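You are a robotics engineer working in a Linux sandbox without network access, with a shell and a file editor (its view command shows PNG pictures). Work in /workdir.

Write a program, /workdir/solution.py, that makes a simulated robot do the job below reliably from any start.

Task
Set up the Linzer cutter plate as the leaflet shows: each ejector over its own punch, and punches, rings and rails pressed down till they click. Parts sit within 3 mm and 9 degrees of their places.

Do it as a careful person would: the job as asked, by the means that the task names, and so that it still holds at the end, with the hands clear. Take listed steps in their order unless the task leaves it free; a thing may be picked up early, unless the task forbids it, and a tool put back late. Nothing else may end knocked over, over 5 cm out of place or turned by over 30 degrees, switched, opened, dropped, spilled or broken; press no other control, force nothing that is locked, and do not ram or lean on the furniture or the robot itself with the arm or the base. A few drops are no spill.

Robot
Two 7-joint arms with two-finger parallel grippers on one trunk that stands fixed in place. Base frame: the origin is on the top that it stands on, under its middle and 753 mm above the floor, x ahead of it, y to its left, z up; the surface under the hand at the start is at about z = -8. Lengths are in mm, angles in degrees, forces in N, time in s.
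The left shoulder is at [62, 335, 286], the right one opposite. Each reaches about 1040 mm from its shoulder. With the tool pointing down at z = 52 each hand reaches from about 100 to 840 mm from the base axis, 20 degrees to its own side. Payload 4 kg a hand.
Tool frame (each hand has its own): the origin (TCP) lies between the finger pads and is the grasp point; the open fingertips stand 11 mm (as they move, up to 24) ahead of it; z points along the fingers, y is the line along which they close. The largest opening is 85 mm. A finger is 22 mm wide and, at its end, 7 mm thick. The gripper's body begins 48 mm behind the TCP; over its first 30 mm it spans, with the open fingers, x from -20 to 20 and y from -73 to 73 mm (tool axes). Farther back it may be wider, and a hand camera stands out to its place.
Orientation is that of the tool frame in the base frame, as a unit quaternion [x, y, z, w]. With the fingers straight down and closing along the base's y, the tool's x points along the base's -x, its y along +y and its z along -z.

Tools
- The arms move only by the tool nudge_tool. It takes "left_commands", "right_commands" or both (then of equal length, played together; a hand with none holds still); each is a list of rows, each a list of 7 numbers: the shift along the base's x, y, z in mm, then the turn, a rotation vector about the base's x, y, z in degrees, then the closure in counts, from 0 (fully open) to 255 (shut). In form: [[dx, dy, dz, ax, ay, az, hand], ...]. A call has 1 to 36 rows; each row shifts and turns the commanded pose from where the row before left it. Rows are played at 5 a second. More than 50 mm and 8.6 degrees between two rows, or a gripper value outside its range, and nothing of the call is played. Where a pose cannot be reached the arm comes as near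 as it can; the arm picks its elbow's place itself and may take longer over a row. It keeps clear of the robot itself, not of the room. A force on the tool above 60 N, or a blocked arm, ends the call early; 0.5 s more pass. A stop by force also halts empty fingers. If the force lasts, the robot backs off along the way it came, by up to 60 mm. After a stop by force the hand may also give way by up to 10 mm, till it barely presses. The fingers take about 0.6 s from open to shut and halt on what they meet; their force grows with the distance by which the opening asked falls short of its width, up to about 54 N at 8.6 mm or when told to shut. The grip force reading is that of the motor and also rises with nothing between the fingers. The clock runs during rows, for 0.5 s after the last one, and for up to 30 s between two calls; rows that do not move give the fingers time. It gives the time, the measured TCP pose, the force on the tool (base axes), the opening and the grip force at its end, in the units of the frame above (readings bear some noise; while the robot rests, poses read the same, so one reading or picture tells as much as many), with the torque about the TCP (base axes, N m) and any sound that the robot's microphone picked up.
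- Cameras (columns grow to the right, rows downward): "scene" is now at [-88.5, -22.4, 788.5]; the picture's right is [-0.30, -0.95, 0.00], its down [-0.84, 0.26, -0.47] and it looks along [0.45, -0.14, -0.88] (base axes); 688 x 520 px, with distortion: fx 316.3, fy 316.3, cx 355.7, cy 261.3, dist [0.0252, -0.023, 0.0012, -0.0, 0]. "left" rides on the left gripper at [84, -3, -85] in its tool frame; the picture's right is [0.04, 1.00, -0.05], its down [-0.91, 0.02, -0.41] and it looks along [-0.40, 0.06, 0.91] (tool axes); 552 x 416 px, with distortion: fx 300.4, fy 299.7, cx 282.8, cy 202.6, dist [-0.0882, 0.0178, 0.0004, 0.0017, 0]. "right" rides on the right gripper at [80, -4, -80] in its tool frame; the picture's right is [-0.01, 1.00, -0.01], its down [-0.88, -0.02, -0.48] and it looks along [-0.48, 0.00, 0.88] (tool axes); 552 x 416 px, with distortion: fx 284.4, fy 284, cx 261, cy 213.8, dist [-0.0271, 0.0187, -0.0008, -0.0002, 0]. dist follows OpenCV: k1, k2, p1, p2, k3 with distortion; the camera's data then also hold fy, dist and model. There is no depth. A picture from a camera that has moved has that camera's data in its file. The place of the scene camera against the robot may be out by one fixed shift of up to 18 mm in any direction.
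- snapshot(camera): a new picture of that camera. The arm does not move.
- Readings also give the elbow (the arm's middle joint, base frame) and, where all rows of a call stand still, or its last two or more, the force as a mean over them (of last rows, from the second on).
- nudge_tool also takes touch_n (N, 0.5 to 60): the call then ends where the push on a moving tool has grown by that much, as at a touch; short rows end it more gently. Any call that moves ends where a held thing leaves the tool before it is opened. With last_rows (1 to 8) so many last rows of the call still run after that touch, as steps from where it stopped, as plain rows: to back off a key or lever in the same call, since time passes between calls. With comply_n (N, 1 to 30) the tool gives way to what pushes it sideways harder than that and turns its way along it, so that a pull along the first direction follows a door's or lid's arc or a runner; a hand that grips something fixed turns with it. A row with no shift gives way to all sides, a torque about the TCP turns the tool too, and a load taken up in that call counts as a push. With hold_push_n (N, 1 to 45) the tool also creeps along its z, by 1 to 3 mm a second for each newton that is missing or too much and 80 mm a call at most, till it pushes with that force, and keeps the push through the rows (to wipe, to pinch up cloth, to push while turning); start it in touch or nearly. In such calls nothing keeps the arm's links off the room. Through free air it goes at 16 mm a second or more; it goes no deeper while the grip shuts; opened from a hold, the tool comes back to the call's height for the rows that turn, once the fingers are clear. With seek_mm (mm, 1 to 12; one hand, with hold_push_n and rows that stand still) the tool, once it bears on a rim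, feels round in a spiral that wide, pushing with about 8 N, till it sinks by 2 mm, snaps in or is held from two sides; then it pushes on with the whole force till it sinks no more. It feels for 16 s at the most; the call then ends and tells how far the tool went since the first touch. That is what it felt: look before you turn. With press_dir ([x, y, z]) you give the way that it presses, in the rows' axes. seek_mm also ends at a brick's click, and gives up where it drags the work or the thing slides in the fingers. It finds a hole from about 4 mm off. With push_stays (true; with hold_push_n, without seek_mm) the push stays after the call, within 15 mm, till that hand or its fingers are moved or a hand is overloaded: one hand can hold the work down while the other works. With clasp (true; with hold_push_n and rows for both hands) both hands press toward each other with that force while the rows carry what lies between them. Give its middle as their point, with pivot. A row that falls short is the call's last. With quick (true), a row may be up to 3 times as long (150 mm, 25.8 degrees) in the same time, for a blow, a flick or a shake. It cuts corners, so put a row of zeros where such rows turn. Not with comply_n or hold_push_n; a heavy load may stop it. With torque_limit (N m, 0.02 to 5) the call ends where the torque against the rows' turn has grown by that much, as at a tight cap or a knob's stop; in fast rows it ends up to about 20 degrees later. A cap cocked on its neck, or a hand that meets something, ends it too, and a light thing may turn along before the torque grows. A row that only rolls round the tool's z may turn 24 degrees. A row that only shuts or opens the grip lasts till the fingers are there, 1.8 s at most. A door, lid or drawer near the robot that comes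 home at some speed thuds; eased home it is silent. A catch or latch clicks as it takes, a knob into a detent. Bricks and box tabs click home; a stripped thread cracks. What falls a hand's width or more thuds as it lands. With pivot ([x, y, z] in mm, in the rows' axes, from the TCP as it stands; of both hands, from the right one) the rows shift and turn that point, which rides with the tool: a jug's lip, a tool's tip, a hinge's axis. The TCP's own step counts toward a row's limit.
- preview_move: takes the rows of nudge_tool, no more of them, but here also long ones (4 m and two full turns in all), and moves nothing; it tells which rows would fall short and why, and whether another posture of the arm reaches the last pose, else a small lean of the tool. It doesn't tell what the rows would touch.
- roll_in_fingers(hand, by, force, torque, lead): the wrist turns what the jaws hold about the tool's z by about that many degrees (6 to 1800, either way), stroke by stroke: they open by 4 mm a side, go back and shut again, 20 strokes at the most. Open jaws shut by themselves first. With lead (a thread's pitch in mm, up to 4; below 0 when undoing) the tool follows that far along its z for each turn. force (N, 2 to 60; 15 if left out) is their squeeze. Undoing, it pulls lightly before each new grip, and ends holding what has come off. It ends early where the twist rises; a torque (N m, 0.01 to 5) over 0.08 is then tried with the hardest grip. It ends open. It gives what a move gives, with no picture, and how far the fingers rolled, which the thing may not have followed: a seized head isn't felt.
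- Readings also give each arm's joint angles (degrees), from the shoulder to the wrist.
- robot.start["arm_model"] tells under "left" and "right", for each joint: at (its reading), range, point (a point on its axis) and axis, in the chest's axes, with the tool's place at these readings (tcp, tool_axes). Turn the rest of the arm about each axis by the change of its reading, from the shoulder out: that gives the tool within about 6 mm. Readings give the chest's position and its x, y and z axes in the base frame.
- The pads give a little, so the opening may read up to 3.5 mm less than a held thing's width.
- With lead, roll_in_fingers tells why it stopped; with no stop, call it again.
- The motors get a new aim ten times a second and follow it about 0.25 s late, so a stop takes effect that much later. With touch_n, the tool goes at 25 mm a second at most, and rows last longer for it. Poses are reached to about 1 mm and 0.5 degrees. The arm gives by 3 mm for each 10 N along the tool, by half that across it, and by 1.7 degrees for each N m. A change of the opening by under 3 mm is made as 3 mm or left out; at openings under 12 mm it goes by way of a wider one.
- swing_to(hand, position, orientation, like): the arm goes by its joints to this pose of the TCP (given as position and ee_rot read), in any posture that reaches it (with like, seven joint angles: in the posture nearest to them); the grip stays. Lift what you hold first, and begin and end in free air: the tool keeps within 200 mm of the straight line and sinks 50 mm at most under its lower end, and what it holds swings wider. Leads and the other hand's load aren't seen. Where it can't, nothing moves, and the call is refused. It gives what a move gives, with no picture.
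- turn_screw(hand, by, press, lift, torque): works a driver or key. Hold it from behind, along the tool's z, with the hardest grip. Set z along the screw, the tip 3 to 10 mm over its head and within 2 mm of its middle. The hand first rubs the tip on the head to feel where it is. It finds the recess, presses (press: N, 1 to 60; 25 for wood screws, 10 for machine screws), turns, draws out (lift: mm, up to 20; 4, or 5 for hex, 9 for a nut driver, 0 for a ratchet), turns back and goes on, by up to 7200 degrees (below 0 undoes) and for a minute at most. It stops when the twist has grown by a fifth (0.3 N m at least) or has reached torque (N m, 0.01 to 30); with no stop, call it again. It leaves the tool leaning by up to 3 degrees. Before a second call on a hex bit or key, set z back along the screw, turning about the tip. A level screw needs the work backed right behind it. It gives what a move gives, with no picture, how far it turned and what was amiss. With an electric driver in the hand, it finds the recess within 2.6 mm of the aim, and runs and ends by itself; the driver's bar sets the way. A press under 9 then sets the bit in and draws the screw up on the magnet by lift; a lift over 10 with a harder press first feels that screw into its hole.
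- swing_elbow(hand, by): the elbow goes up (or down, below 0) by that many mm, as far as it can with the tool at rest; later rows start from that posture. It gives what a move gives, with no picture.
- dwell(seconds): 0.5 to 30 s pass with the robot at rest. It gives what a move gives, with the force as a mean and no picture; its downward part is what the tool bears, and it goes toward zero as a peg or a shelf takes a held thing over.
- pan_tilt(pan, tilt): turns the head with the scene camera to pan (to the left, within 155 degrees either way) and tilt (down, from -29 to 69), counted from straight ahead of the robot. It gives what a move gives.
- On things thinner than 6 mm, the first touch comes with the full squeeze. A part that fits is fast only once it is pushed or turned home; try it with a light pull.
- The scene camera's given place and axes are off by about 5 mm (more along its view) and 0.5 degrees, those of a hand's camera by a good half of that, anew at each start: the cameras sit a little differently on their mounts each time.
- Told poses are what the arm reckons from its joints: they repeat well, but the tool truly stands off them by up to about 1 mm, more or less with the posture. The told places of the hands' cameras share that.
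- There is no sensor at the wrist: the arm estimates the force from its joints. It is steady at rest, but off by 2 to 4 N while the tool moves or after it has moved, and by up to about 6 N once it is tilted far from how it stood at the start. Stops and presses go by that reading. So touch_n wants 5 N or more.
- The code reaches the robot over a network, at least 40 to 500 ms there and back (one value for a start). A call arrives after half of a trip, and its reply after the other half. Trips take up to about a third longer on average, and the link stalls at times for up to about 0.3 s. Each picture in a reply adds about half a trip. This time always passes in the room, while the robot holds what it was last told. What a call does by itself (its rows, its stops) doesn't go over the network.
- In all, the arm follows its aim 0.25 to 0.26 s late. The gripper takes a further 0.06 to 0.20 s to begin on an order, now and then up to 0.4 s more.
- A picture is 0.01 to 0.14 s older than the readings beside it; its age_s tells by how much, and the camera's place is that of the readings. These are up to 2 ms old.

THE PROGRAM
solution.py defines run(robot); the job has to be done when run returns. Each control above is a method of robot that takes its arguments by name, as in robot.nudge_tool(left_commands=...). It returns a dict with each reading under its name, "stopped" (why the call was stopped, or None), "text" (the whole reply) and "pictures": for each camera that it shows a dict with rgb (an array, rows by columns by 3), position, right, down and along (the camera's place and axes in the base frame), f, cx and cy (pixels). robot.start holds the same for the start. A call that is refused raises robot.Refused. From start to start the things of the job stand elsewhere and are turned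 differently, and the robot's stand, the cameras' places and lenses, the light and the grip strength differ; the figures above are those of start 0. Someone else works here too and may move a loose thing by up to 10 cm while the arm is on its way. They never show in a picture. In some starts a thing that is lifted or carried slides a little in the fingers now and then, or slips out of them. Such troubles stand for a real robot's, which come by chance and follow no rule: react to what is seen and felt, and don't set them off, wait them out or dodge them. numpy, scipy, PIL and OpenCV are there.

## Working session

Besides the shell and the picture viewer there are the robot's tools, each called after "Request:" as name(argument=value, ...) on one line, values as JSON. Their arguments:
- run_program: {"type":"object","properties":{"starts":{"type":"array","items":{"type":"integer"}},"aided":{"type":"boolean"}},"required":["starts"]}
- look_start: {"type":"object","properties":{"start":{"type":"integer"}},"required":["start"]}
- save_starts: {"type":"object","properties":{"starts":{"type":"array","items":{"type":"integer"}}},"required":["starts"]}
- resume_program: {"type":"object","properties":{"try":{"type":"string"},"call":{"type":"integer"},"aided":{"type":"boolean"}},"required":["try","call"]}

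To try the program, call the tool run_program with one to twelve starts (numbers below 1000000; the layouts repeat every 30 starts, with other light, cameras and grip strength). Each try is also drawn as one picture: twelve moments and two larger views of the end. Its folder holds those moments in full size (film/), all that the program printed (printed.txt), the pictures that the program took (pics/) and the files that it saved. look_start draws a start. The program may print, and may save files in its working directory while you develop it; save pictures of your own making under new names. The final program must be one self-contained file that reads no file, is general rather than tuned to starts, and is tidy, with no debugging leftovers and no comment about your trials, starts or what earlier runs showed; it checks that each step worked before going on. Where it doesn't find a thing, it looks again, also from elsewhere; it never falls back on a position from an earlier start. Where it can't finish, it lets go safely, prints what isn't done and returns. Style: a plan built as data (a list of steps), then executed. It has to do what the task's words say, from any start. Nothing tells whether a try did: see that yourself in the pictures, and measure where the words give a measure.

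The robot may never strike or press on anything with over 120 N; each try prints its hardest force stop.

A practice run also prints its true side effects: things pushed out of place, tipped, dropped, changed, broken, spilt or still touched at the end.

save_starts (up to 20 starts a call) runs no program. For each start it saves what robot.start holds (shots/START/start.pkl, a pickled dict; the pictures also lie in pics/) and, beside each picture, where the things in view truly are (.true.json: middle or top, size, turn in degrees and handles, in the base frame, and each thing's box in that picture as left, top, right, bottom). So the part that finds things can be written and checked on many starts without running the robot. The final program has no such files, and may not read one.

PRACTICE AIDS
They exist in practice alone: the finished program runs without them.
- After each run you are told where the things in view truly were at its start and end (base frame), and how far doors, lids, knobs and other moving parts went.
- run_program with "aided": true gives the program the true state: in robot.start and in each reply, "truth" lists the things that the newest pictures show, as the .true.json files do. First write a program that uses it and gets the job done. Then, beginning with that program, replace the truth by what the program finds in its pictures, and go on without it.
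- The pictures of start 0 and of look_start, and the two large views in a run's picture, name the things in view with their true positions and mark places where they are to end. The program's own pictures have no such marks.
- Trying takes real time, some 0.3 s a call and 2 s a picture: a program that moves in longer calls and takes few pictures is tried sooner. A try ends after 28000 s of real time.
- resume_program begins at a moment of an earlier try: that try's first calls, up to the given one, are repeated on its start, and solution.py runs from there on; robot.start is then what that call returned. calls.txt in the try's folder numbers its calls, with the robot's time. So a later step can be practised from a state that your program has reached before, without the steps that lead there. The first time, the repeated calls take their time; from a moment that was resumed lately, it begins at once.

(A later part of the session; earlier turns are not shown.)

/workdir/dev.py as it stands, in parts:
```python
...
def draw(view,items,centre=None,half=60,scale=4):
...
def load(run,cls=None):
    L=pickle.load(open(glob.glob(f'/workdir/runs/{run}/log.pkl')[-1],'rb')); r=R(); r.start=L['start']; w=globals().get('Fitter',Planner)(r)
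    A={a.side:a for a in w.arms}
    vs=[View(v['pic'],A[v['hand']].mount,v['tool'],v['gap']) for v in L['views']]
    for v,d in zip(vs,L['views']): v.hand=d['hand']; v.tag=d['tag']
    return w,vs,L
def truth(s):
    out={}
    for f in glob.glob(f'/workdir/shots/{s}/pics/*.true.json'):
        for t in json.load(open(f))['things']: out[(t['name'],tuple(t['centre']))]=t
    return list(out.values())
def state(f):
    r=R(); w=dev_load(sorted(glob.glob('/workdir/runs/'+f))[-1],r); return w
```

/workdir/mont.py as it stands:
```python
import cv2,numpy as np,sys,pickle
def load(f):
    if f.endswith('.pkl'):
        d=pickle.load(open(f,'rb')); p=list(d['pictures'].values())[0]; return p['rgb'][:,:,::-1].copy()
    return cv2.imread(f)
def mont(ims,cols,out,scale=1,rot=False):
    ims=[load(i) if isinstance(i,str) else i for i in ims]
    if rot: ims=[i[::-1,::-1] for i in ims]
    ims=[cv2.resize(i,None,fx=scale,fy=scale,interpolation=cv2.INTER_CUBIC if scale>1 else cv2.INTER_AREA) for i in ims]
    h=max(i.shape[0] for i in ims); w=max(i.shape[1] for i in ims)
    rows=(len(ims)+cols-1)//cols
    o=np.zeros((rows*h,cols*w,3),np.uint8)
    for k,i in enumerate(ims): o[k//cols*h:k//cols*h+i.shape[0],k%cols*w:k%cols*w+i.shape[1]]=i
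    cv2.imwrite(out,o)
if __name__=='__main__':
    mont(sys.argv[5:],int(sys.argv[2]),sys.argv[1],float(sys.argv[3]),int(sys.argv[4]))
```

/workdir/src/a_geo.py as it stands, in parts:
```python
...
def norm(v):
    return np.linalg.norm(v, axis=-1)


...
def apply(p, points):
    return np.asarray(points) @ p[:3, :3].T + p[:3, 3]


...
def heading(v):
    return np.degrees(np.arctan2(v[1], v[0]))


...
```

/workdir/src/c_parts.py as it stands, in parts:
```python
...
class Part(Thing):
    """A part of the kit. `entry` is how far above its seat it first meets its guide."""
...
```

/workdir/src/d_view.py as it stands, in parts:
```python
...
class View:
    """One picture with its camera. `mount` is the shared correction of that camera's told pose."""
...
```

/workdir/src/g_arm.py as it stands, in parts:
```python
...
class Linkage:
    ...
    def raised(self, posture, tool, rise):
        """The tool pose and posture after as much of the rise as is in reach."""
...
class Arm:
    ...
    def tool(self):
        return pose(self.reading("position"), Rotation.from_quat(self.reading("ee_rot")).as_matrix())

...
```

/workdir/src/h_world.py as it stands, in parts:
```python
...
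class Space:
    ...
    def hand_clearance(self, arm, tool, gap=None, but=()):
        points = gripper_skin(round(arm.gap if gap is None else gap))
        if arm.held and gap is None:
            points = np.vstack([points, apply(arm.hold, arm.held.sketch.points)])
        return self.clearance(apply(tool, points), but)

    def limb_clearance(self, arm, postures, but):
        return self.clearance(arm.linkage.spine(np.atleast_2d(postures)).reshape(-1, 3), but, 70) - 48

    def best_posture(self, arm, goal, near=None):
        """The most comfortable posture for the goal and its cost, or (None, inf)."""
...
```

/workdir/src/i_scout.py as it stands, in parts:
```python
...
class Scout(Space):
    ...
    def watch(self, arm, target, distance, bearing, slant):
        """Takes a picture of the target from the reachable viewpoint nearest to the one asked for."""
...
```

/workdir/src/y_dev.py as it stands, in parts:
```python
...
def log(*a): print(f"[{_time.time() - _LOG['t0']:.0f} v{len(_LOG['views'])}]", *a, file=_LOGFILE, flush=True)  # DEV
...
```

```bash
cd /workdir && grep -v ease runs/013_start1/log.txt | awk '/===== ring round the/{p=1} p' | cut -c1-260 | head -70; echo; grep -v ease runs/013_start3/log.txt | awk '/===== ring round the/{p=1} p' | cut -c1-260 | grep -v -E "travel|hold ring"
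```

```text
[141 v14] ===== ring round the star call 47
[141 v14] grip ring tilt 0 seat right cost 1.4 w 49.4 open 63.4 z [-0. -0. -1.] x [-0.46 -0.89  0.  ] goal [357.  57.  14.]
[141 v14] grip ring tilt 1 seat left cost 1.6 w 49.4 open 63.4 z [ 0.02  0.01 -1.  ] x [-0.72 -0.69 -0.02] goal [357.  57.  14.]
[141 v14] grip ring tilt 20 seat left cost 7.7 w 49.4 open 63.4 z [-0.18 -0.05 -0.98] x [-0.98 -0.07  0.18] goal [357.  57.  14.]
[141 v14] grip ring tilt 0 seat right cost 1.4 w 49.4 open 63.4 z [-0. -0. -1.] x [-0.46 -0.89  0.  ] goal [357.  57.  14.]
[160 v14] travel right [ 304.64 -215.99   98.96] 13 [ 19.  23.   0. 127.  -8.  41. -20.] [-10.   1. -14.  -0.   8.  -0.  -9.]
[165 v15] travel right [ 326.08 -218.02   98.96] 24 [ -4.  21. -42. 140.  57.  26.  85.] [-2.  1. -4.  0.  3.  2. -4.]
[166 v16] inspect ring right {'ring': (0.74, 2.26)} moved [-0.33  0.21 -0.15] [0.81, 0.67]
[166 v16] grip ring tilt 1 seat right cost 1.3 w 49.4 open 63.4 z [-0.01  0.   -1.  ] x [-0.46 -0.89  0.  ] goal [357.  57.  14.]
[173 v16] travel right [ 315.67 -216.83   92.82] 37 [  23.   19.    0.  134.   -1.   27. -140.] [ 16.   0.  20.   1. -14.   1.  16.]
[173 v17] standoff 0.76 499 [0.04 0.08 0.09] [ 315.07 -216.71   26.58]
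[176 v17]   reply right 6 {'touch_n': 12} 139.7 [ 315.1 -216.7   47.1] F [-1.8  0.2 -0.1] gap 63.1 []
[178 v17] closed ring 49.0 expected 49.4 F [-1.7  0.3  0. ] 78.2
[186 v17] travel right [357.41  57.02  83.37] 9 [  52.   39.   -0.   95.    0.   46. -128.] [ 5.  0.  8.  0. -7.  0.  7.]
[187 v18] hold ring 0.84 281 [ 0.46 -0.24 -0.47] [ 0.33 -0.42  0.15] gap 49.0
[187 v18] hold ring 0.85 283 [ 0.56 -0.21 -0.58] [ 0.51 -0.45  0.46] gap 49.0
[187 v18] plate 0.84 1291 [ 0.62  0.04 -0.53] -0.01
[194 v18] above off [-0.36 -0.12 22.86] [ 0.07 -0.13  0.04] F [-0.5  0.3 -1.1] gap 49.0 click False
[197 v18]   reply right 12 {'touch_n': 7} 156.6 [358.2  57.1  50.5] F [-2.6 -0.2  3.9] gap 49.0 []
[197 v18] lowered off [ 0.44 -0.52  2.26] [ 0.07 -0.13  0.04] F [-2.6 -0.2  3.9] gap 49.0 click False
[224 v18]   reply right 5 {'hold_push_n': 45, 'press_dir': [0, 0, -1], 'seek_mm': 2.5} 173.7 [358.8  56.9  50.6] F [0.4 3.8 6.9] gap 49.0 ['the right tool went since the first touch: [0.8, -0.6, 0.0]']
[226 v18] sought off [ 0.34 -1.32  2.36] [ 0.39 -0.09 -0.06] F [1.5 5.2 3.6] gap 49.0 click False
[230 v18]   reply right 10 {'hold_push_n': 45, 'press_dir': [0, 0, -1]} 177.6 [358.3  56.9  49.6] F [-6.  -4.9 45.3] gap 49.0 ['heard: snap']
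[234 v18] pressed off [ 0.24 -1.22  1.36] [ 0.41 -0.25  0.04] F [1.7 5.7 4. ] gap 49.0 click True
[239 v19] plate 0.86 1302 [ 0.35 -0.65  0.  ] -0.13
[239 v19] seated? ring 0.79 [-0.11  0.27  0.5 ] [-0.2  -0.11  0.18] click True
[239 v19] ===== ring round the heart call 81
[239 v19] grip ring tilt 1 seat left cost 1.2 w 49.4 open 63.4 z [ 0.02  0.01 -1.  ] x [-0.97 -0.23 -0.02] goal [358. -18.  13.]
[239 v19] grip ring tilt 20 seat left cost 6.9 w 49.4 open 63.4 z [-0.18 -0.05 -0.98] x [-0.98 -0.07  0.18] goal [358. -18.  13.]
[239 v19] grip ring tilt 1 seat left cost 1.2 w 49.4 open 63.4 z [ 0.02  0.01 -1.  ] x [-0.97 -0.23 -0.02] goal [358. -18.  13.]
[242 v19] travel right [ 337.16 -492.87  207.58] 19 [-13.   6.   0. 124.  25.  48. -93.] [32.  1. 36.  1. -4. -2.  5.]
[245 v19]   reply right swing {} 196.2 [ 336.7 -492.6  207.5] F [-1.4  0.7 -0.8] gap 84.7 []
[249 v19] travel left [ 177.19 -110.16   98.9 ] 21 [ 72.  45.   0.  82.  -5.  70. -13.] [ -9.   1. -17.  -0.  12.  -0. -10.]
[254 v20] travel left [ 186.58 -156.73   98.9 ] 25 [ 61.  35. -26. 110.  49.  30. 113.] [-13.   7. -22.  -0.  17.  12. -13.]
[255 v21] inspect ring left {'ring': (0.68, 2.03)} moved [-0.06  0.97  1.71] [0.71, 0.65]
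[255 v21] grip ring tilt 1 seat left cost 1.1 w 49.4 open 63.4 z [-0.01 -0.01 -1.  ] x [-0.72 -0.69  0.01] goal [358. -18.  13.]
[258 v21] travel left [ 182.46 -131.95   81.58] 14 [75. 38. -0. 98. -1. 44. 62.] [-20.   5. -33.  -1.  30.   5. -26.]
[259 v22] standoff 0.7 600 [-0.17 -0.1  -0.32] [ 181.65 -132.58   14.94]
[265 v22]   reply left 6 {'touch_n': 12} 223.5 [ 180.8 -132.3   35.8] F [-1.3  0.7  0.8] gap 63.1 []
[267 v22] closed ring 49.0 expected 49.4 F [-1.2  0.9  0.9] 78.1
[272 v22] travel left [357.32 -18.79  83.18] 7 [ 50.  36.  -0. 102.   1.  42.  85.] [-22.   5. -34.  -1.  30.   5. -27.]
[273 v23] hold ring 0.87 323 [0.36 0.54 0.67] [-0.09 -0.85 -0.21] gap 49.0
[273 v23] hold ring 0.88 326 [0.19 0.54 0.86] [-0.12 -0.91 -0.27] gap 49.0
[273 v23] plate 0.87 1887 [-0.92  0.21  0.05] 0.01
[279 v23] above off [-0.04  0.56 22.32] [-0.2  -0.4  -0.37] F [1.6 0.5 0.3] gap 49.0 click False
[283 v23]   reply left 12 {'touch_n': 7} 239.7 [356.9 -18.9  51.6] F [0.2 0.7 4.7] gap 49.0 []
[283 v23] lowered off [-0.34 -0.44  1.82] [-0.1  -0.35 -0.37] F [0.2 0.7 4.7] gap 49.0 click False
[288 v23]   reply left 10 {'hold_push_n': 45, 'press_dir': [0, 0, -1]} 242.6 [356.5 -18.8  50. ] F [-5.8  9.1 45.1] gap 49.0 ['heard: snap']
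[293 v23] pressed off [-0.74 -0.24  0.32] [ 0.33 -0.18 -0.47] F [-2.3  0.9  2.3] gap 49.0 click True
[297 v24] plate 0.87 1814 [0.07 0.   0.25] -0.02
[297 v24] seated? ring 0.77 [ 0.46  0.24 -0.29] [-0.18  0.05 -1.02] click True
[297 v24] ===== ring round the diamond call 120
[297 v24] grip ring tilt 20 seat left cost 6.8 w 49.4 open 63.4 z [-0.18 -0.05 -0.98] x [-0.98 -0.07  0.18] goal [356. -93.  14.]
[301 v24] travel left [ 200.85 -209.96  106.43] 13 [74. 58.  0. 52. -3. 88. -8.] [ -6.   1. -15.  -0.  12.   0.  -7.]
[302 v25] TROUBLE the left hand has no clear way
[305 v25] grip ring tilt 20 seat left cost 6.9 w 49.4 open 63.4 z [-0.18 -0.05 -0.98] x [-0.98 -0.07  0.18] goal [356. -93.  14.]
[306 v25] travel left [ 200.85 -209.96  106.43] 2 [74. 58.  0. 52. -3. 88. -8.] [ -6.   1. -15.  -0.  12.   0.  -7.]
[307 v26] TROUBLE the left hand has no clear way
[310 v26] grip ring tilt 20 seat left cost 6.9 w 49.4 open 63.4 z [-0.18 -0.05 -0.98] x [-0.98 -0.07  0.18] goal [356. -93.  14.]
[312 v26] travel left [ 200.85 -209.96  106.43] 2 [74. 58.  0. 52. -3. 88. -8.] [ -6.   1. -15.  -0.  12.   0.  -7.]
[313 v27] TROUBLE the left hand has no clear way
[316 v27] grip ring tilt 20 seat left cost 6.9 w 49.4 open 63.4 z [-0.18 -0.05 -0.98] x [-0.98 -0.07  0.18] goal [356. -93.  14.]
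[317 v27] travel left [ 200.85 -209.96  106.43] 2 [74. 58.  0. 52. -3. 88. -8.] [ -6.   1. -15.  -0.  12.   0.  -7.]
[318 v28] TROUBLE the left hand has no clear way
[321 v28] grip ring tilt 20 seat left cost 6.9 w 49.4 open 63.4 z [-0.18 -0.05 -0.98] x [-0.98 -0.07  0.18] goal [356. -93.  14.]
[322 v28] travel left [ 200.85 -209.96  106.43] 2 [74. 58.  0. 52. -3. 88. -8.] [ -6.   1. -15.  -0.  12.   0.  -7.]
[323 v29] TROUBLE the left hand has no clear way
[328 v29] grip ring tilt 20 seat left cost 6.9 w 49.4 open 63.4 z [-0.18 -0.05 -0.98] x [-0.98 -0.07  0.18] goal [356. -93.  14.]
[329 v29] travel left [ 200.85 -209.96  106.43] 2 [74. 58.  0. 52. -3. 88. -8.] [ -6.   1. -15.  -0.  12.   0.  -7.]
[330 v30] TROUBLE the left hand has no clear way

[125 v14] ===== ring round the star call 44
[125 v14] grip ring tilt 0 seat right cost 1.4 w 53.0 open 67.0 z [ 0.01 -0.   -1.  ] x [ 0.97 -0.25  0.01] goal [330. 119.   8.]
[125 v14] grip ring tilt 1 seat right cost 2.3 w 53.0 open 67.0 z [-0.01 -0.   -1.  ] x [-0.99 -0.12  0.01] goal [330. 119.   8.]
[125 v14] grip ring tilt 0 seat right cost 1.3 w 53.0 open 67.0 z [-0. -0. -1.] x [ 0.81  0.59 -0.  ] goal [330. 119.   8.]
[125 v14] grip ring tilt 0 seat right cost 1.3 w 53.0 open 67.0 z [-0. -0. -1.] x [ 0.81  0.59 -0.  ] goal [330. 119.   8.]
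[150 v16] inspect ring right {'ring': (0.75, 2.39)} moved [ 0.09 -0.23  0.04] [0.66, 0.83]
[151 v16] grip ring tilt 0 seat right cost 1.5 w 53.0 open 67.0 z [ 0.01 -0.   -1.  ] x [ 0.59 -0.81  0.  ] goal [330. 119.   8.]
[153 v17] standoff 0.8 601 [-0.04  0.08  0.07] [ 287.58 -173.32   19.16]
[155 v17]   reply right 6 {'touch_n': 12} 108.8 [ 287.  -172.8   40.8] F [-2.5  0.5  0. ] gap 67.3 []
[157 v17] closed ring 52.8 expected 53.0 F [-1.6  1.   1.1] 92.9
[164 v18] plate 0.86 1488 [ 0.85 -1.47 -0.48] -0.04
[165 v18] above off [-0.16  0.06 23.79] [ 0.12  0.02 -0.06] F [-0.8  2.6 -0.3] gap 52.8 click False
[168 v18]   reply right 13 {'touch_n': 7} 119.5 [330.6 118.2  46.1] F [-1.9  0.1  4.1] gap 52.8 []
[168 v18] lowered off [0.14 0.36 2.09] [-0.06  0.15 -0.06] F [-1.9  0.1  4.1] gap 52.8 click False
[195 v18]   reply right 5 {'hold_push_n': 45, 'press_dir': [0, 0, -1], 'seek_mm': 2.5} 136.5 [331.9 117.8  46.1] F [0.3 4.3 7.7] gap 52.8 ['the right tool went since the first touch: [1.1, -0.6, 0.0]']
[196 v18] sought off [ 1.24 -0.04  2.19] [ 0.35 -0.44  0.03] F [1.3 5.2 3.9] gap 52.8 click False
[200 v18]   reply right 10 {'hold_push_n': 45, 'press_dir': [0, 0, -1]} 139.9 [332.2 118.5  42.3] F [-4.  -5.9 45. ] gap 52.8 ['heard: snap']
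[206 v18] pressed off [ 0.44 -0.64 -2.11] [ 0.72 -0.14  0.19] F [1.4 5.2 0.9] gap 52.8 click True
[209 v19] plate 0.87 1531 [-0.03 -1.13 -0.15] -0.32
[209 v19] seated? ring 0.79 [-0.13 -0.05  0.91] [-0.08  0.12  0.69] click True
[209 v19] ===== ring round the heart call 74
[209 v19] grip ring tilt 0 seat right cost 1.2 w 53.0 open 67.0 z [ 0.01 -0.   -1.  ] x [ 0.97 -0.25  0.01] goal [333.  36.   7.]
[210 v19] grip ring tilt 1 seat right cost 2.1 w 53.0 open 67.0 z [-0.01 -0.   -1.  ] x [-0.99 -0.12  0.01] goal [333.  36.   7.]
[210 v19] grip ring tilt 0 seat right cost 1.2 w 53.0 open 67.0 z [ 0.01 -0.   -1.  ] x [ 0.97 -0.25  0.01] goal [333.  36.   7.]
[219 v21] inspect ring right {'ring': (0.83, 2.92)} moved [0.64 0.03 0.05] [0.83, 0.83]
[219 v21] grip ring tilt 0 seat right cost 1.2 w 53.0 open 67.0 z [ 0. -0. -1.] x [ 0.97 -0.25  0.  ] goal [333.  36.   7.]
[223 v21]   reply right swing {} 165.9 [185.1 -49.3  74.4] F [-0.4 -0.1  0.7] gap 85.3 []
[224 v22] standoff 0.81 605 [-0.06  0.01  0.01] [185.08 -49.84   7.8 ]
[226 v22]   reply right 6 {'touch_n': 12} 170.7 [185.1 -50.1  29. ] F [-0.1  0.6  0.2] gap 67.3 []
[227 v22] closed ring 52.8 expected 53.0 F [-1.   1.1  0.3] 94.7
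[233 v23] plate 0.85 1562 [-0.42  0.1  -0.25] -0.02
[234 v23] above off [-0.15  0.12 24.27] [-0.13  0.07 -0.16] F [-0.2  1.5  1. ] gap 52.8 click False
[238 v23]   reply right 13 {'touch_n': 7} 181.4 [333.   36.7  45.6] F [-0.2 -0.5  6.3] gap 52.8 []
[238 v23] lowered off [0.15 0.52 2.17] [ 0.03  0.1  -0.16] F [-0.2 -0.5  6.3] gap 52.8 click False
[265 v23]   reply right 5 {'hold_push_n': 45, 'press_dir': [0, 0, -1], 'seek_mm': 2.5} 198.2 [334.9  37.3  45.7] F [-6.6  5.6  5.7] gap 52.8 ['the right tool went since the first touch: [1.8, 0.7, 0.1]']
[266 v23] sought off [2.45 0.62 2.27] [0.42 0.23 0.41] F [-5.4  5.2  2.9] gap 52.8 click False
[270 v23]   reply right 10 {'hold_push_n': 45, 'press_dir': [0, 0, -1]} 201.6 [334.9  37.4  42.1] F [-10.6  -3.8  44.4] gap 52.8 ['heard: snap']
[274 v23] pressed off [ 2.35  0.02 -1.43] [0.65 0.35 0.16] F [-4.2  5.4  2.5] gap 52.8 click True
[279 v24] plate 0.85 1582 [2.73 0.27 0.18] -0.24
[279 v24] seated? ring 0.78 [-0.03 -0.01  0.95] [ 0.15  0.09 -0.2 ] click True
[279 v24] ===== ring round the diamond call 106
[279 v24] grip ring tilt 1 seat right cost 2.0 w 53.0 open 67.0 z [-0.01 -0.   -1.  ] x [-0.99 -0.12  0.01] goal [337. -44.   7.]
[287 v26] inspect ring right {'ring': (0.74, 2.37)} moved [-0.06  0.1   0.  ] [0.8, 0.68]
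[287 v26] grip ring tilt 0 seat right cost 2.3 w 53.0 open 67.0 z [ 0. -0. -1.] x [-0.99 -0.13 -0.  ] goal [337. -44.   7.]
[294 v27] standoff 0.69 624 [ 0.04 -0.04  0.06] [ 305.72 -366.06   19.45]
[297 v27]   reply right 7 {'touch_n': 12} 233.0 [ 306.6 -369.    39.4] F [-2.4  2.1  1.2] gap 67.3 []
[297 v27] TROUBLE the fingers met something on their way to the ring
[300 v27] grip ring tilt 0 seat right cost 2.3 w 53.0 open 67.0 z [ 0. -0. -1.] x [-0.79 -0.61 -0.  ] goal [337. -44.   7.]
[308 v29] inspect ring right {'ring': (0.77, 2.51)} moved [ 0.07 -0.11  0.24] [0.83, 0.7]
[309 v29] grip ring tilt 1 seat right cost 2.4 w 53.0 open 67.0 z [ 0.01 -0.   -1.  ] x [-0.8 -0.6 -0. ] goal [337. -44.   7.]
[315 v30] standoff 0.75 609 [ 0.01 -0.02  0.09] [ 305.81 -366.18   19.78]
[318 v30]   reply right 6 {'touch_n': 12} 261.9 [ 306.2 -369.1   39.7] F [-2.   0.1  0.7] gap 67.3 []
[318 v30] TROUBLE the fingers met something on their way to the ring
[321 v30] grip ring tilt 0 seat right cost 2.5 w 53.0 open 67.0 z [ 0.01 -0.   -1.  ] x [ 0.92 -0.39  0.01] goal [337. -44.   7.]
[331 v32] inspect ring right {'ring': (0.75, 2.42)} moved [-0.34  0.13 -0.46] [0.76, 0.74]
[331 v32] grip ring tilt 0 seat right cost 2.4 w 53.0 open 67.0 z [ 0. -0. -1.] x [ 0.6 -0.8  0. ] goal [337. -44.   7.]
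[333 v33] standoff 0.86 603 [-0.01  0.02  0.01] [ 305.46 -366.02   19.33]
[336 v33]   reply right 7 {'touch_n': 12} 286.4 [ 307.  -368.8   39.6] F [-0.8  1.8  0.7] gap 67.3 []
[336 v33] TROUBLE the fingers met something on their way to the ring
[339 v33] grip ring tilt 0 seat right cost 2.4 w 53.0 open 67.0 z [ 0. -0. -1.] x [ 0.92 -0.39  0.  ] goal [337. -44.   7.]
[347 v35] inspect ring right {'ring': (0.78, 2.58)} moved [-0.03 -0.04  0.02] [0.79, 0.76]
[347 v35] grip ring tilt 0 seat right cost 2.4 w 53.0 open 67.0 z [ 0. -0. -1.] x [ 0.92 -0.39  0.  ] goal [337. -44.   7.]
[350 v36] standoff 0.84 615 [-0.03 -0.01 -0.04] [ 305.4  -366.07   19.31]
[352 v36]   reply right 7 {'touch_n': 12} 309.8 [ 305.7 -369.2   39.5] F [-2.1 -0.7  2.1] gap 67.3 []
[352 v36] TROUBLE the fingers met something on their way to the ring
[356 v36] grip ring tilt 0 seat right cost 2.5 w 53.0 open 67.0 z [ 0. -0. -1.] x [-0.13  0.99 -0.  ] goal [337. -44.   7.]
[363 v38] inspect ring right {'ring': (0.75, 2.4)} moved [0.14 0.06 0.22] [0.71, 0.78]
[363 v38] grip ring tilt 0 seat right cost 2.5 w 53.0 open 67.0 z [ 0.01 -0.   -1.  ] x [0.38 0.92 0.  ] goal [337. -44.   7.]
[366 v39] standoff 0.85 622 [ 0.02 -0.03  0.  ] [ 305.56 -366.04   19.53]
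[368 v39]   reply right 6 {'touch_n': 12} 331.8 [ 306.3 -369.3   40.2] F [-1.8  1.3  0.9] gap 67.3 []
[370 v39] closed ring 52.8 expected 53.0 F [-1.8  0.5  0.6] 93.9
[379 v40] plate 0.88 795 [-0.1   0.26  0.31] -0.1
[380 v40] above off [ 0.94 -3.   22.96] [ 0.31 -0.09 -0.4 ] F [-1.2 -0.7  0.2] gap 52.8 click False
[384 v40]   reply right 13 {'touch_n': 7} 343.7 [335.1 -48.5  49.6] F [-1.5  0.5  1.5] gap 52.8 ["stopped in row 12 (right hand): the force on the tool changed by as much as was asked; the commanded pose now lies on the row's line, as far along as the tool got
[384 v40] lowered off [ 0.24 -2.7   5.86] [ 0.31 -0.09 -0.4 ] F [-1.5  0.5  1.5] gap 52.8 click False
[395 v40]   reply right 5 {'hold_push_n': 45, 'press_dir': [0, 0, -1], 'seek_mm': 2.5} 349.7 [334.4 -46.3  44. ] F [-3.1 -0.7  1.4] gap 52.8 ['the right tool went since the first touch: [-0.8, 2.2, -5.5]', 'heard: snap', 'stopped in row 5 (right hand): it sank
[395 v40] sought off [-0.46 -0.5   0.26] [ 0.34 -0.45 -0.41] F [-3.1 -0.7  1.4] gap 52.8 click True
[399 v41] plate 0.91 935 [-0.   -0.44 -0.24] 0.1
[399 v41] seated? ring 0.77 [-0.49 -0.6   0.21] [ 0.04  0.16 -0.3 ] click True
```

```bash
cd /workdir && cat > t6.py <<'E'
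from dev import *
for s in range(30):
    T=truth(s); P=[t for t in T if t['name']=='cutter plate'][0]
    o=[(t['name'],t['centre'],t.get('size'),t.get('top_z')) for t in T if not any(k in t['name'] for k in ('ejector','punch','ring','rail','plate'))]
    print(s,P['centre'],P['yaw'],o)
L=pickle.load(open('runs/011_start1/log.pkl','rb'))
ims=[L['views'][k]['pic']['rgb'][:,:,::-1] for k in (51,52,57,58,59,83)]
cv2.imwrite('/tmp/a.png',np.vstack([np.hstack(ims[:3]),np.hstack(ims[3:])]))
E
python3 t6.py
```

```text
0 [356.0, -192.0, 6.0] -87.0 [('green towel', [333.0, -778.0, 18.0], None, 69.0)]
1 [357.0, -18.0, 14.0] -90.0 []
2 [341.0, 6.0, 5.0] -97.0 []
3 [333.0, 37.0, 7.0] -88.0 []
4 [374.0, 13.0, 4.0] -84.0 [('green towel', [381.0, -573.0, 16.0], None, 67.0)]
5 [343.0, 51.0, 7.0] -91.0 [('green towel', [281.0, -532.0, 19.0], None, 69.0)]
6 [364.0, 75.0, 12.0] -92.0 [('green towel', [288.0, -506.0, 24.0], None, 75.0)]
7 [318.0, -117.0, 9.0] -85.0 [('green towel', [314.0, -703.0, 20.0], None, 70.0)]
8 [333.0, -285.0, 13.0] -91.0 [('green towel', [265.0, -868.0, 26.0], None, 76.0)]
9 [341.0, 2.0, 6.0] -97.0 []
10 [387.0, 49.0, 14.0] -82.0 [('green towel', [268.0, -533.0, 26.0], None, 76.0)]
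11 [324.0, 54.0, 7.0] -86.0 [('green towel', [312.0, -532.0, 20.0], None, 70.0)]
12 [392.0, -26.0, 6.0] -87.0 []
13 [348.0, 85.0, 11.0] -89.0 [('green towel', [303.0, -500.0, 23.0], None, 73.0)]
14 [341.0, -53.0, 14.0] -94.0 [('green towel', [265.0, -632.0, 25.0], None, 75.0)]
15 [342.0, -30.0, 13.0] -83.0 [('green towel', [357.0, -616.0, 24.0], None, 74.0)]
16 [353.0, 60.0, 7.0] -91.0 [('green towel', [287.0, -523.0, 18.0], None, 68.0)]
17 [373.0, 16.0, 11.0] -89.0 [('green towel', [326.0, -568.0, 23.0], None, 73.0)]
18 [358.0, -246.0, 8.0] -85.0 [('green towel', [353.0, -833.0, 20.0], None, 70.0)]
19 [345.0, 27.0, 14.0] -87.0 [('green towel', [316.0, -559.0, 26.0], None, 76.0)]
20 [379.0, 66.0, 5.0] -94.0 [('green towel', [288.0, -513.0, 17.0], None, 67.0)]
21 [321.0, -116.0, 5.0] -88.0 [('green towel', [281.0, -702.0, 17.0], None, 67.0)]
22 [377.0, 75.0, 5.0] -93.0 [('green towel', [293.0, -505.0, 16.0], None, 66.0)]
23 [326.0, 39.0, 5.0] -90.0 []
24 [331.0, -164.0, 10.0] -96.0 [('green towel', [218.0, -739.0, 23.0], None, 73.0)]
25 [371.0, -29.0, 10.0] -91.0 [('green towel', [304.0, -612.0, 22.0], None, 72.0)]
26 [304.0, 34.0, 8.0] -88.0 [('green towel', [271.0, -552.0, 20.0], None, 70.0)]
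27 [360.0, -279.0, 13.0] -91.0 [('green towel', [291.0, -862.0, 26.0], None, 76.0)]
28 [347.0, 63.0, 11.0] -84.0 [('green towel', [343.0, -531.0, 24.0], None, 74.0)]
29 [344.0, -300.0, 5.0] -93.0 [('green towel', [256.0, -880.0, 17.0], None, 67.0)]
```

View /tmp/a.png

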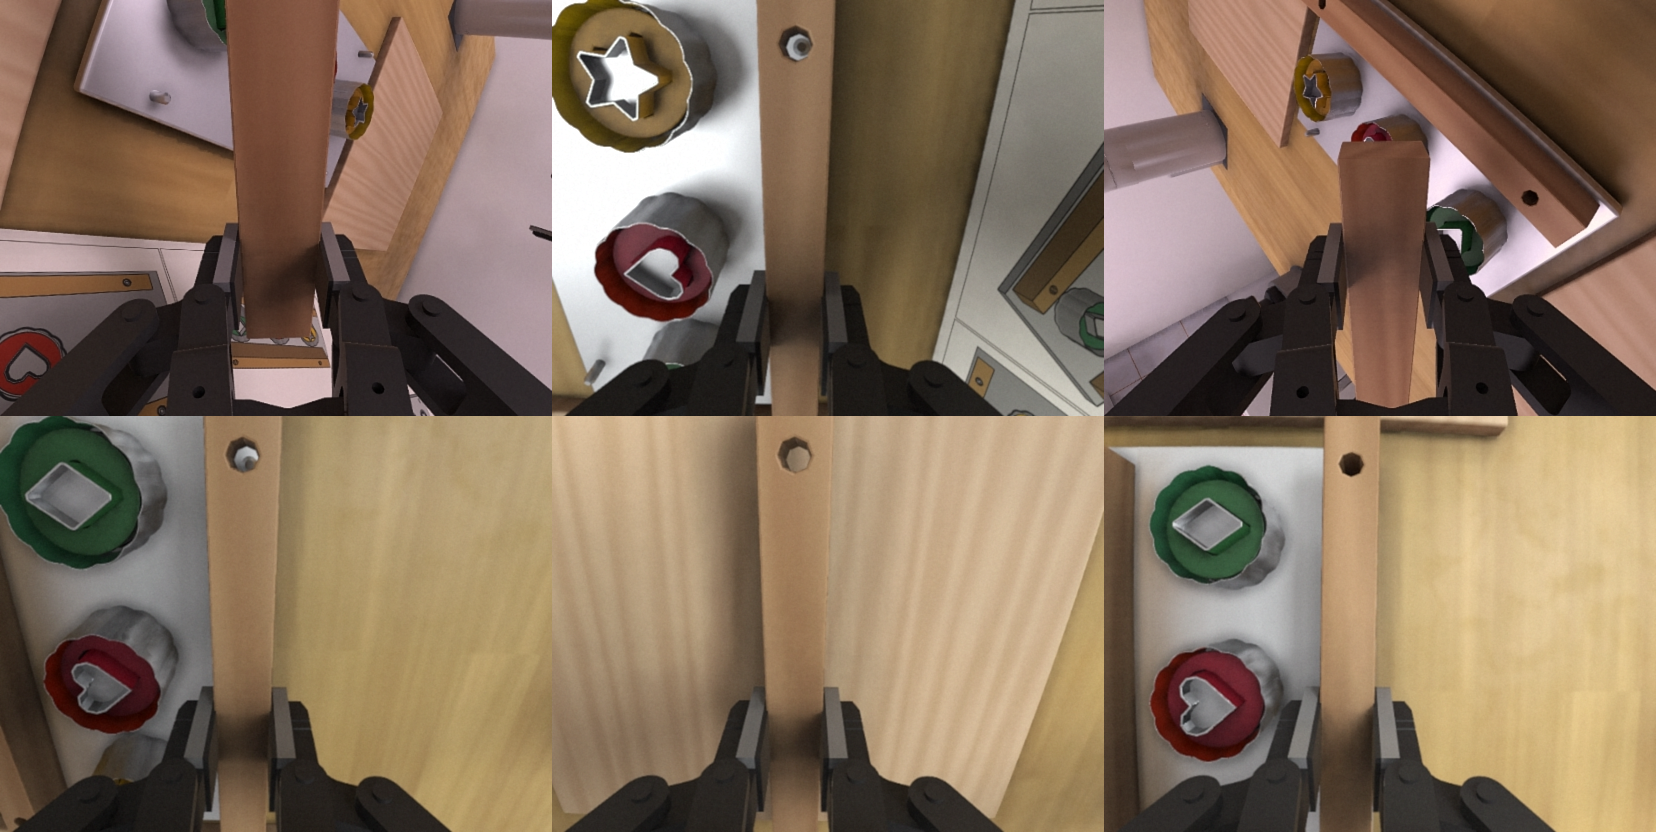

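```bash
cd /workdir && ls runs/013_start1 && cat > t6.py <<'E'
from dev import *
w=state('013_start1/state*'); arm=w.arms[0]
part=[p for p in w.parts if p.kind=='ring' and not p.seated][0]
print(arm.posture, arm.tool[:3,3], part.middle)
def travel(arm,goal,alone=True):
    posture,c=w.best_posture(arm,goal,arm.posture); print('goal',goal[:3,3],posture,c)
    start=arm.tool
    for rise in (0, 25, 50, 85, 130, 190, 260):
        level = min(start[2, 3], goal[2, 3]) + rise
        (up, first), (over, last) = (arm.linkage.raised(q, end, max(level - end[2, 3], rise / 3)) for q, end in ((arm.posture, start), (posture, goal)))
        sweep, path = arm.linkage.sweep(first, last, rise / 20)
        print(rise, w.limb_clearance(arm,sweep,w.posts), min(w.hand_clearance(arm,p) for p in path), min(w.hand_clearance(arm,p,but=w.posts) for p in path))
w.travel=travel; arm.look=lambda:0
w.watch(arm,part.middle,160,heading([-0.98,-0.07])-70,30)
w,vs,L=load('011_start1')
for a,m in zip(w.arms,L['mounts']): a.mount[:]=m
rail=Part('rail','',L['scale'])
ims=[]
for n in L['notes']:
    if n['what']=='hold' and n['name']=='rail' and n['n'] in (53,59,60):
        ims.append(draw(vs[n['n']-1],[(rail.shape,n['pose'])],max([apply(n['pose'],[s*86,0,29]) for s in (1,-1)],key=lambda p:-norm(p-vs[n['n']-1].eye)),45,6))
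cv2.imwrite('/tmp/a.png',np.hstack(ims))
E
python3 t6.py
```

```text
calls.txt
film
film.png
log.pkl
log.txt
pics
printed.txt
solution.py
state0047.pkl
state0081.pkl
state0120.pkl
state0190.pkl
[ 68.2  59.1 -15.3  51.6   9.5  88.2 -14.4] [ 201.4 -209.1  106.6] [ 201.72 -233.7    21.08]
goal [ 211.24 -276.93   97.83] [  60.49   56.61  -36.2    64.53 -146.25  -65.53  -30.28] 24.627737429783355
0 22 -45.36651883599314 38.25889204949013
25 22 -44.55570803464519 40.0
50 22 -44.55410333453103 40.0
85 22 -42.82950079961024 40.0
130 22 -41.17862877857772 40.0
190 22 -34.41314104712242 40.0
260 22 -10.223348028975664 40.0Traceback (most recent call last):
  File "/workdir/t6.py", line 15, in <module>
    w,vs,L=load('011_start1')
           ~~~~^^^^^^^^^^^^^^
  File "/workdir/dev.py", line 24, in load
    L=pickle.load(open(glob.glob(f'/workdir/runs/{run}/log.pkl')[-1],'rb')); r=R(); r.start=L['start']; w=globals().get('Fitter',Planner)(r)
                                                                                                          ~~~~~~~~~~~~~~~~~~~~~~~~~~~~~~~^^^
  File "/workdir/src/h_world.py", line 9, in __init__
    self.arms = [Arm(robot, side, readings) for side in ("left", "right")]
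                 ~~~^^^^^^^^^^^^^^^^^^^^^^^
  File "/workdir/src/g_arm.py", line 111, in __init__
    self.told_camera = inverse(self.tool) @ View(robot.start["pictures"][side], self.mount).told
                                                 ~~~~~~~~~~~~~~~~~~~~~~~^^^^^^
KeyError: 'left'
```

View /tmp/a.png

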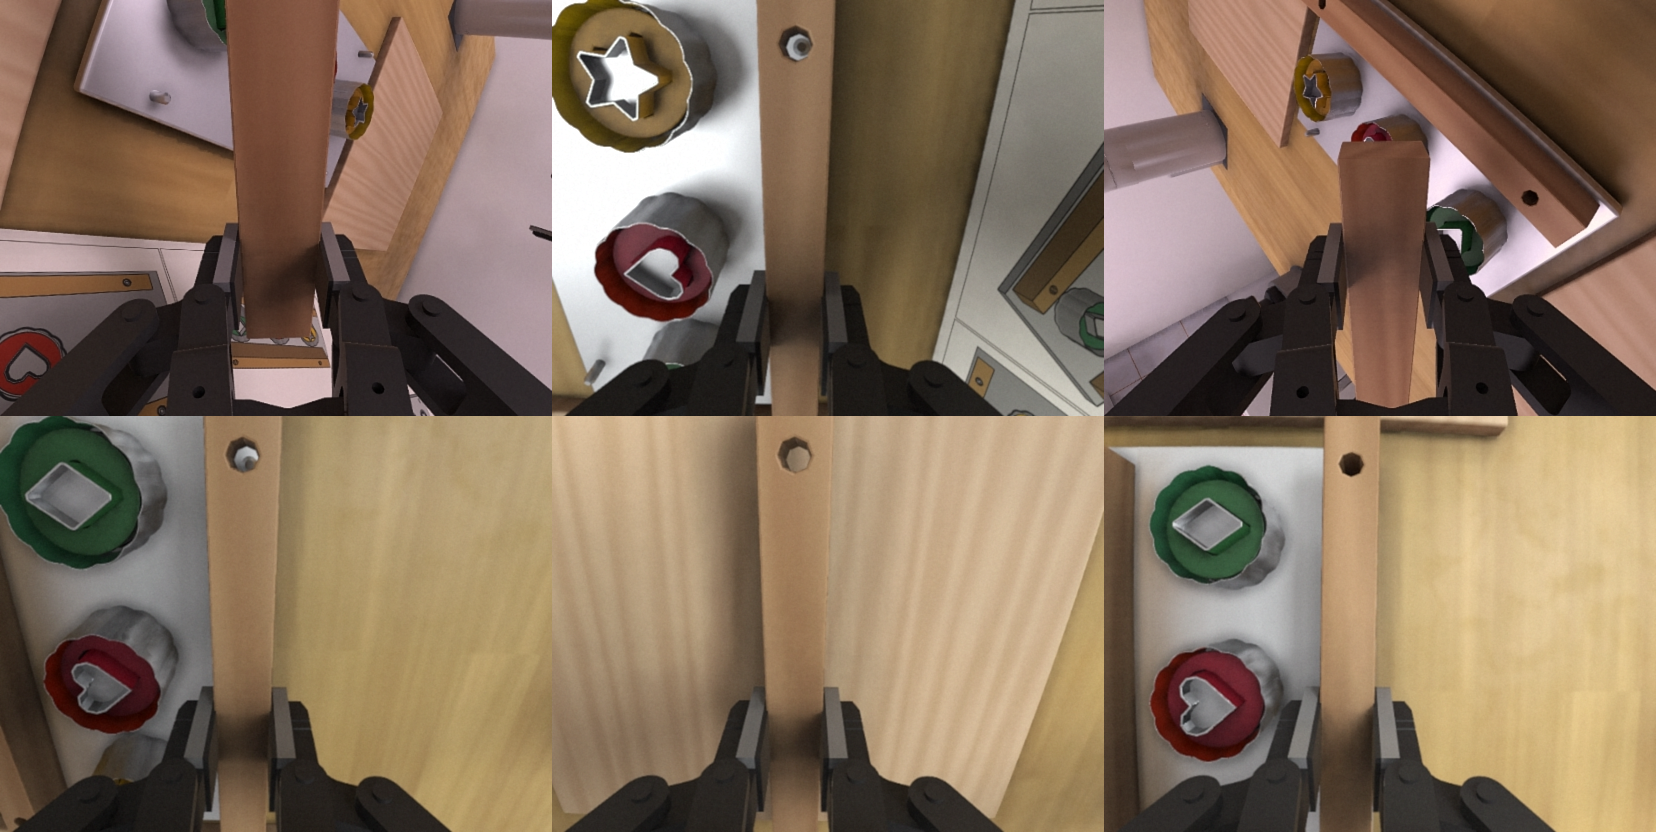

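```bash
cd /workdir && cat >> dev.py <<'E'
def views_of(run):
    L=pickle.load(open(glob.glob(f'/workdir/runs/{run}/log.pkl')[-1],'rb')); M=dict(zip(('left','right'),L['mounts']))
    class Lazy:
        def __getitem__(s,k): v=L['views'][k]; return View(v['pic'],M[v['hand']],v['tool'],v['gap'])
    return Lazy(),L
E
cat > t6.py <<'E'
from dev import *
vs,L=views_of('011_start1')
rail=Part('rail','',L['scale'])
ims=[]
for n in L['notes']:
    if n['what']=='hold' and n['name']=='rail' and n['n'] in (53,59,60):
        ims.append(draw(vs[n['n']-1],[(rail.shape,n['pose'])],max([apply(n['pose'],[s*86,0,29]) for s in (1,-1)],key=lambda p:-norm(p-vs[n['n']-1].eye)),45,6))
cv2.imwrite('/tmp/a.png',np.hstack(ims))
E
python3 t6.py
```

```text
(no output)
```

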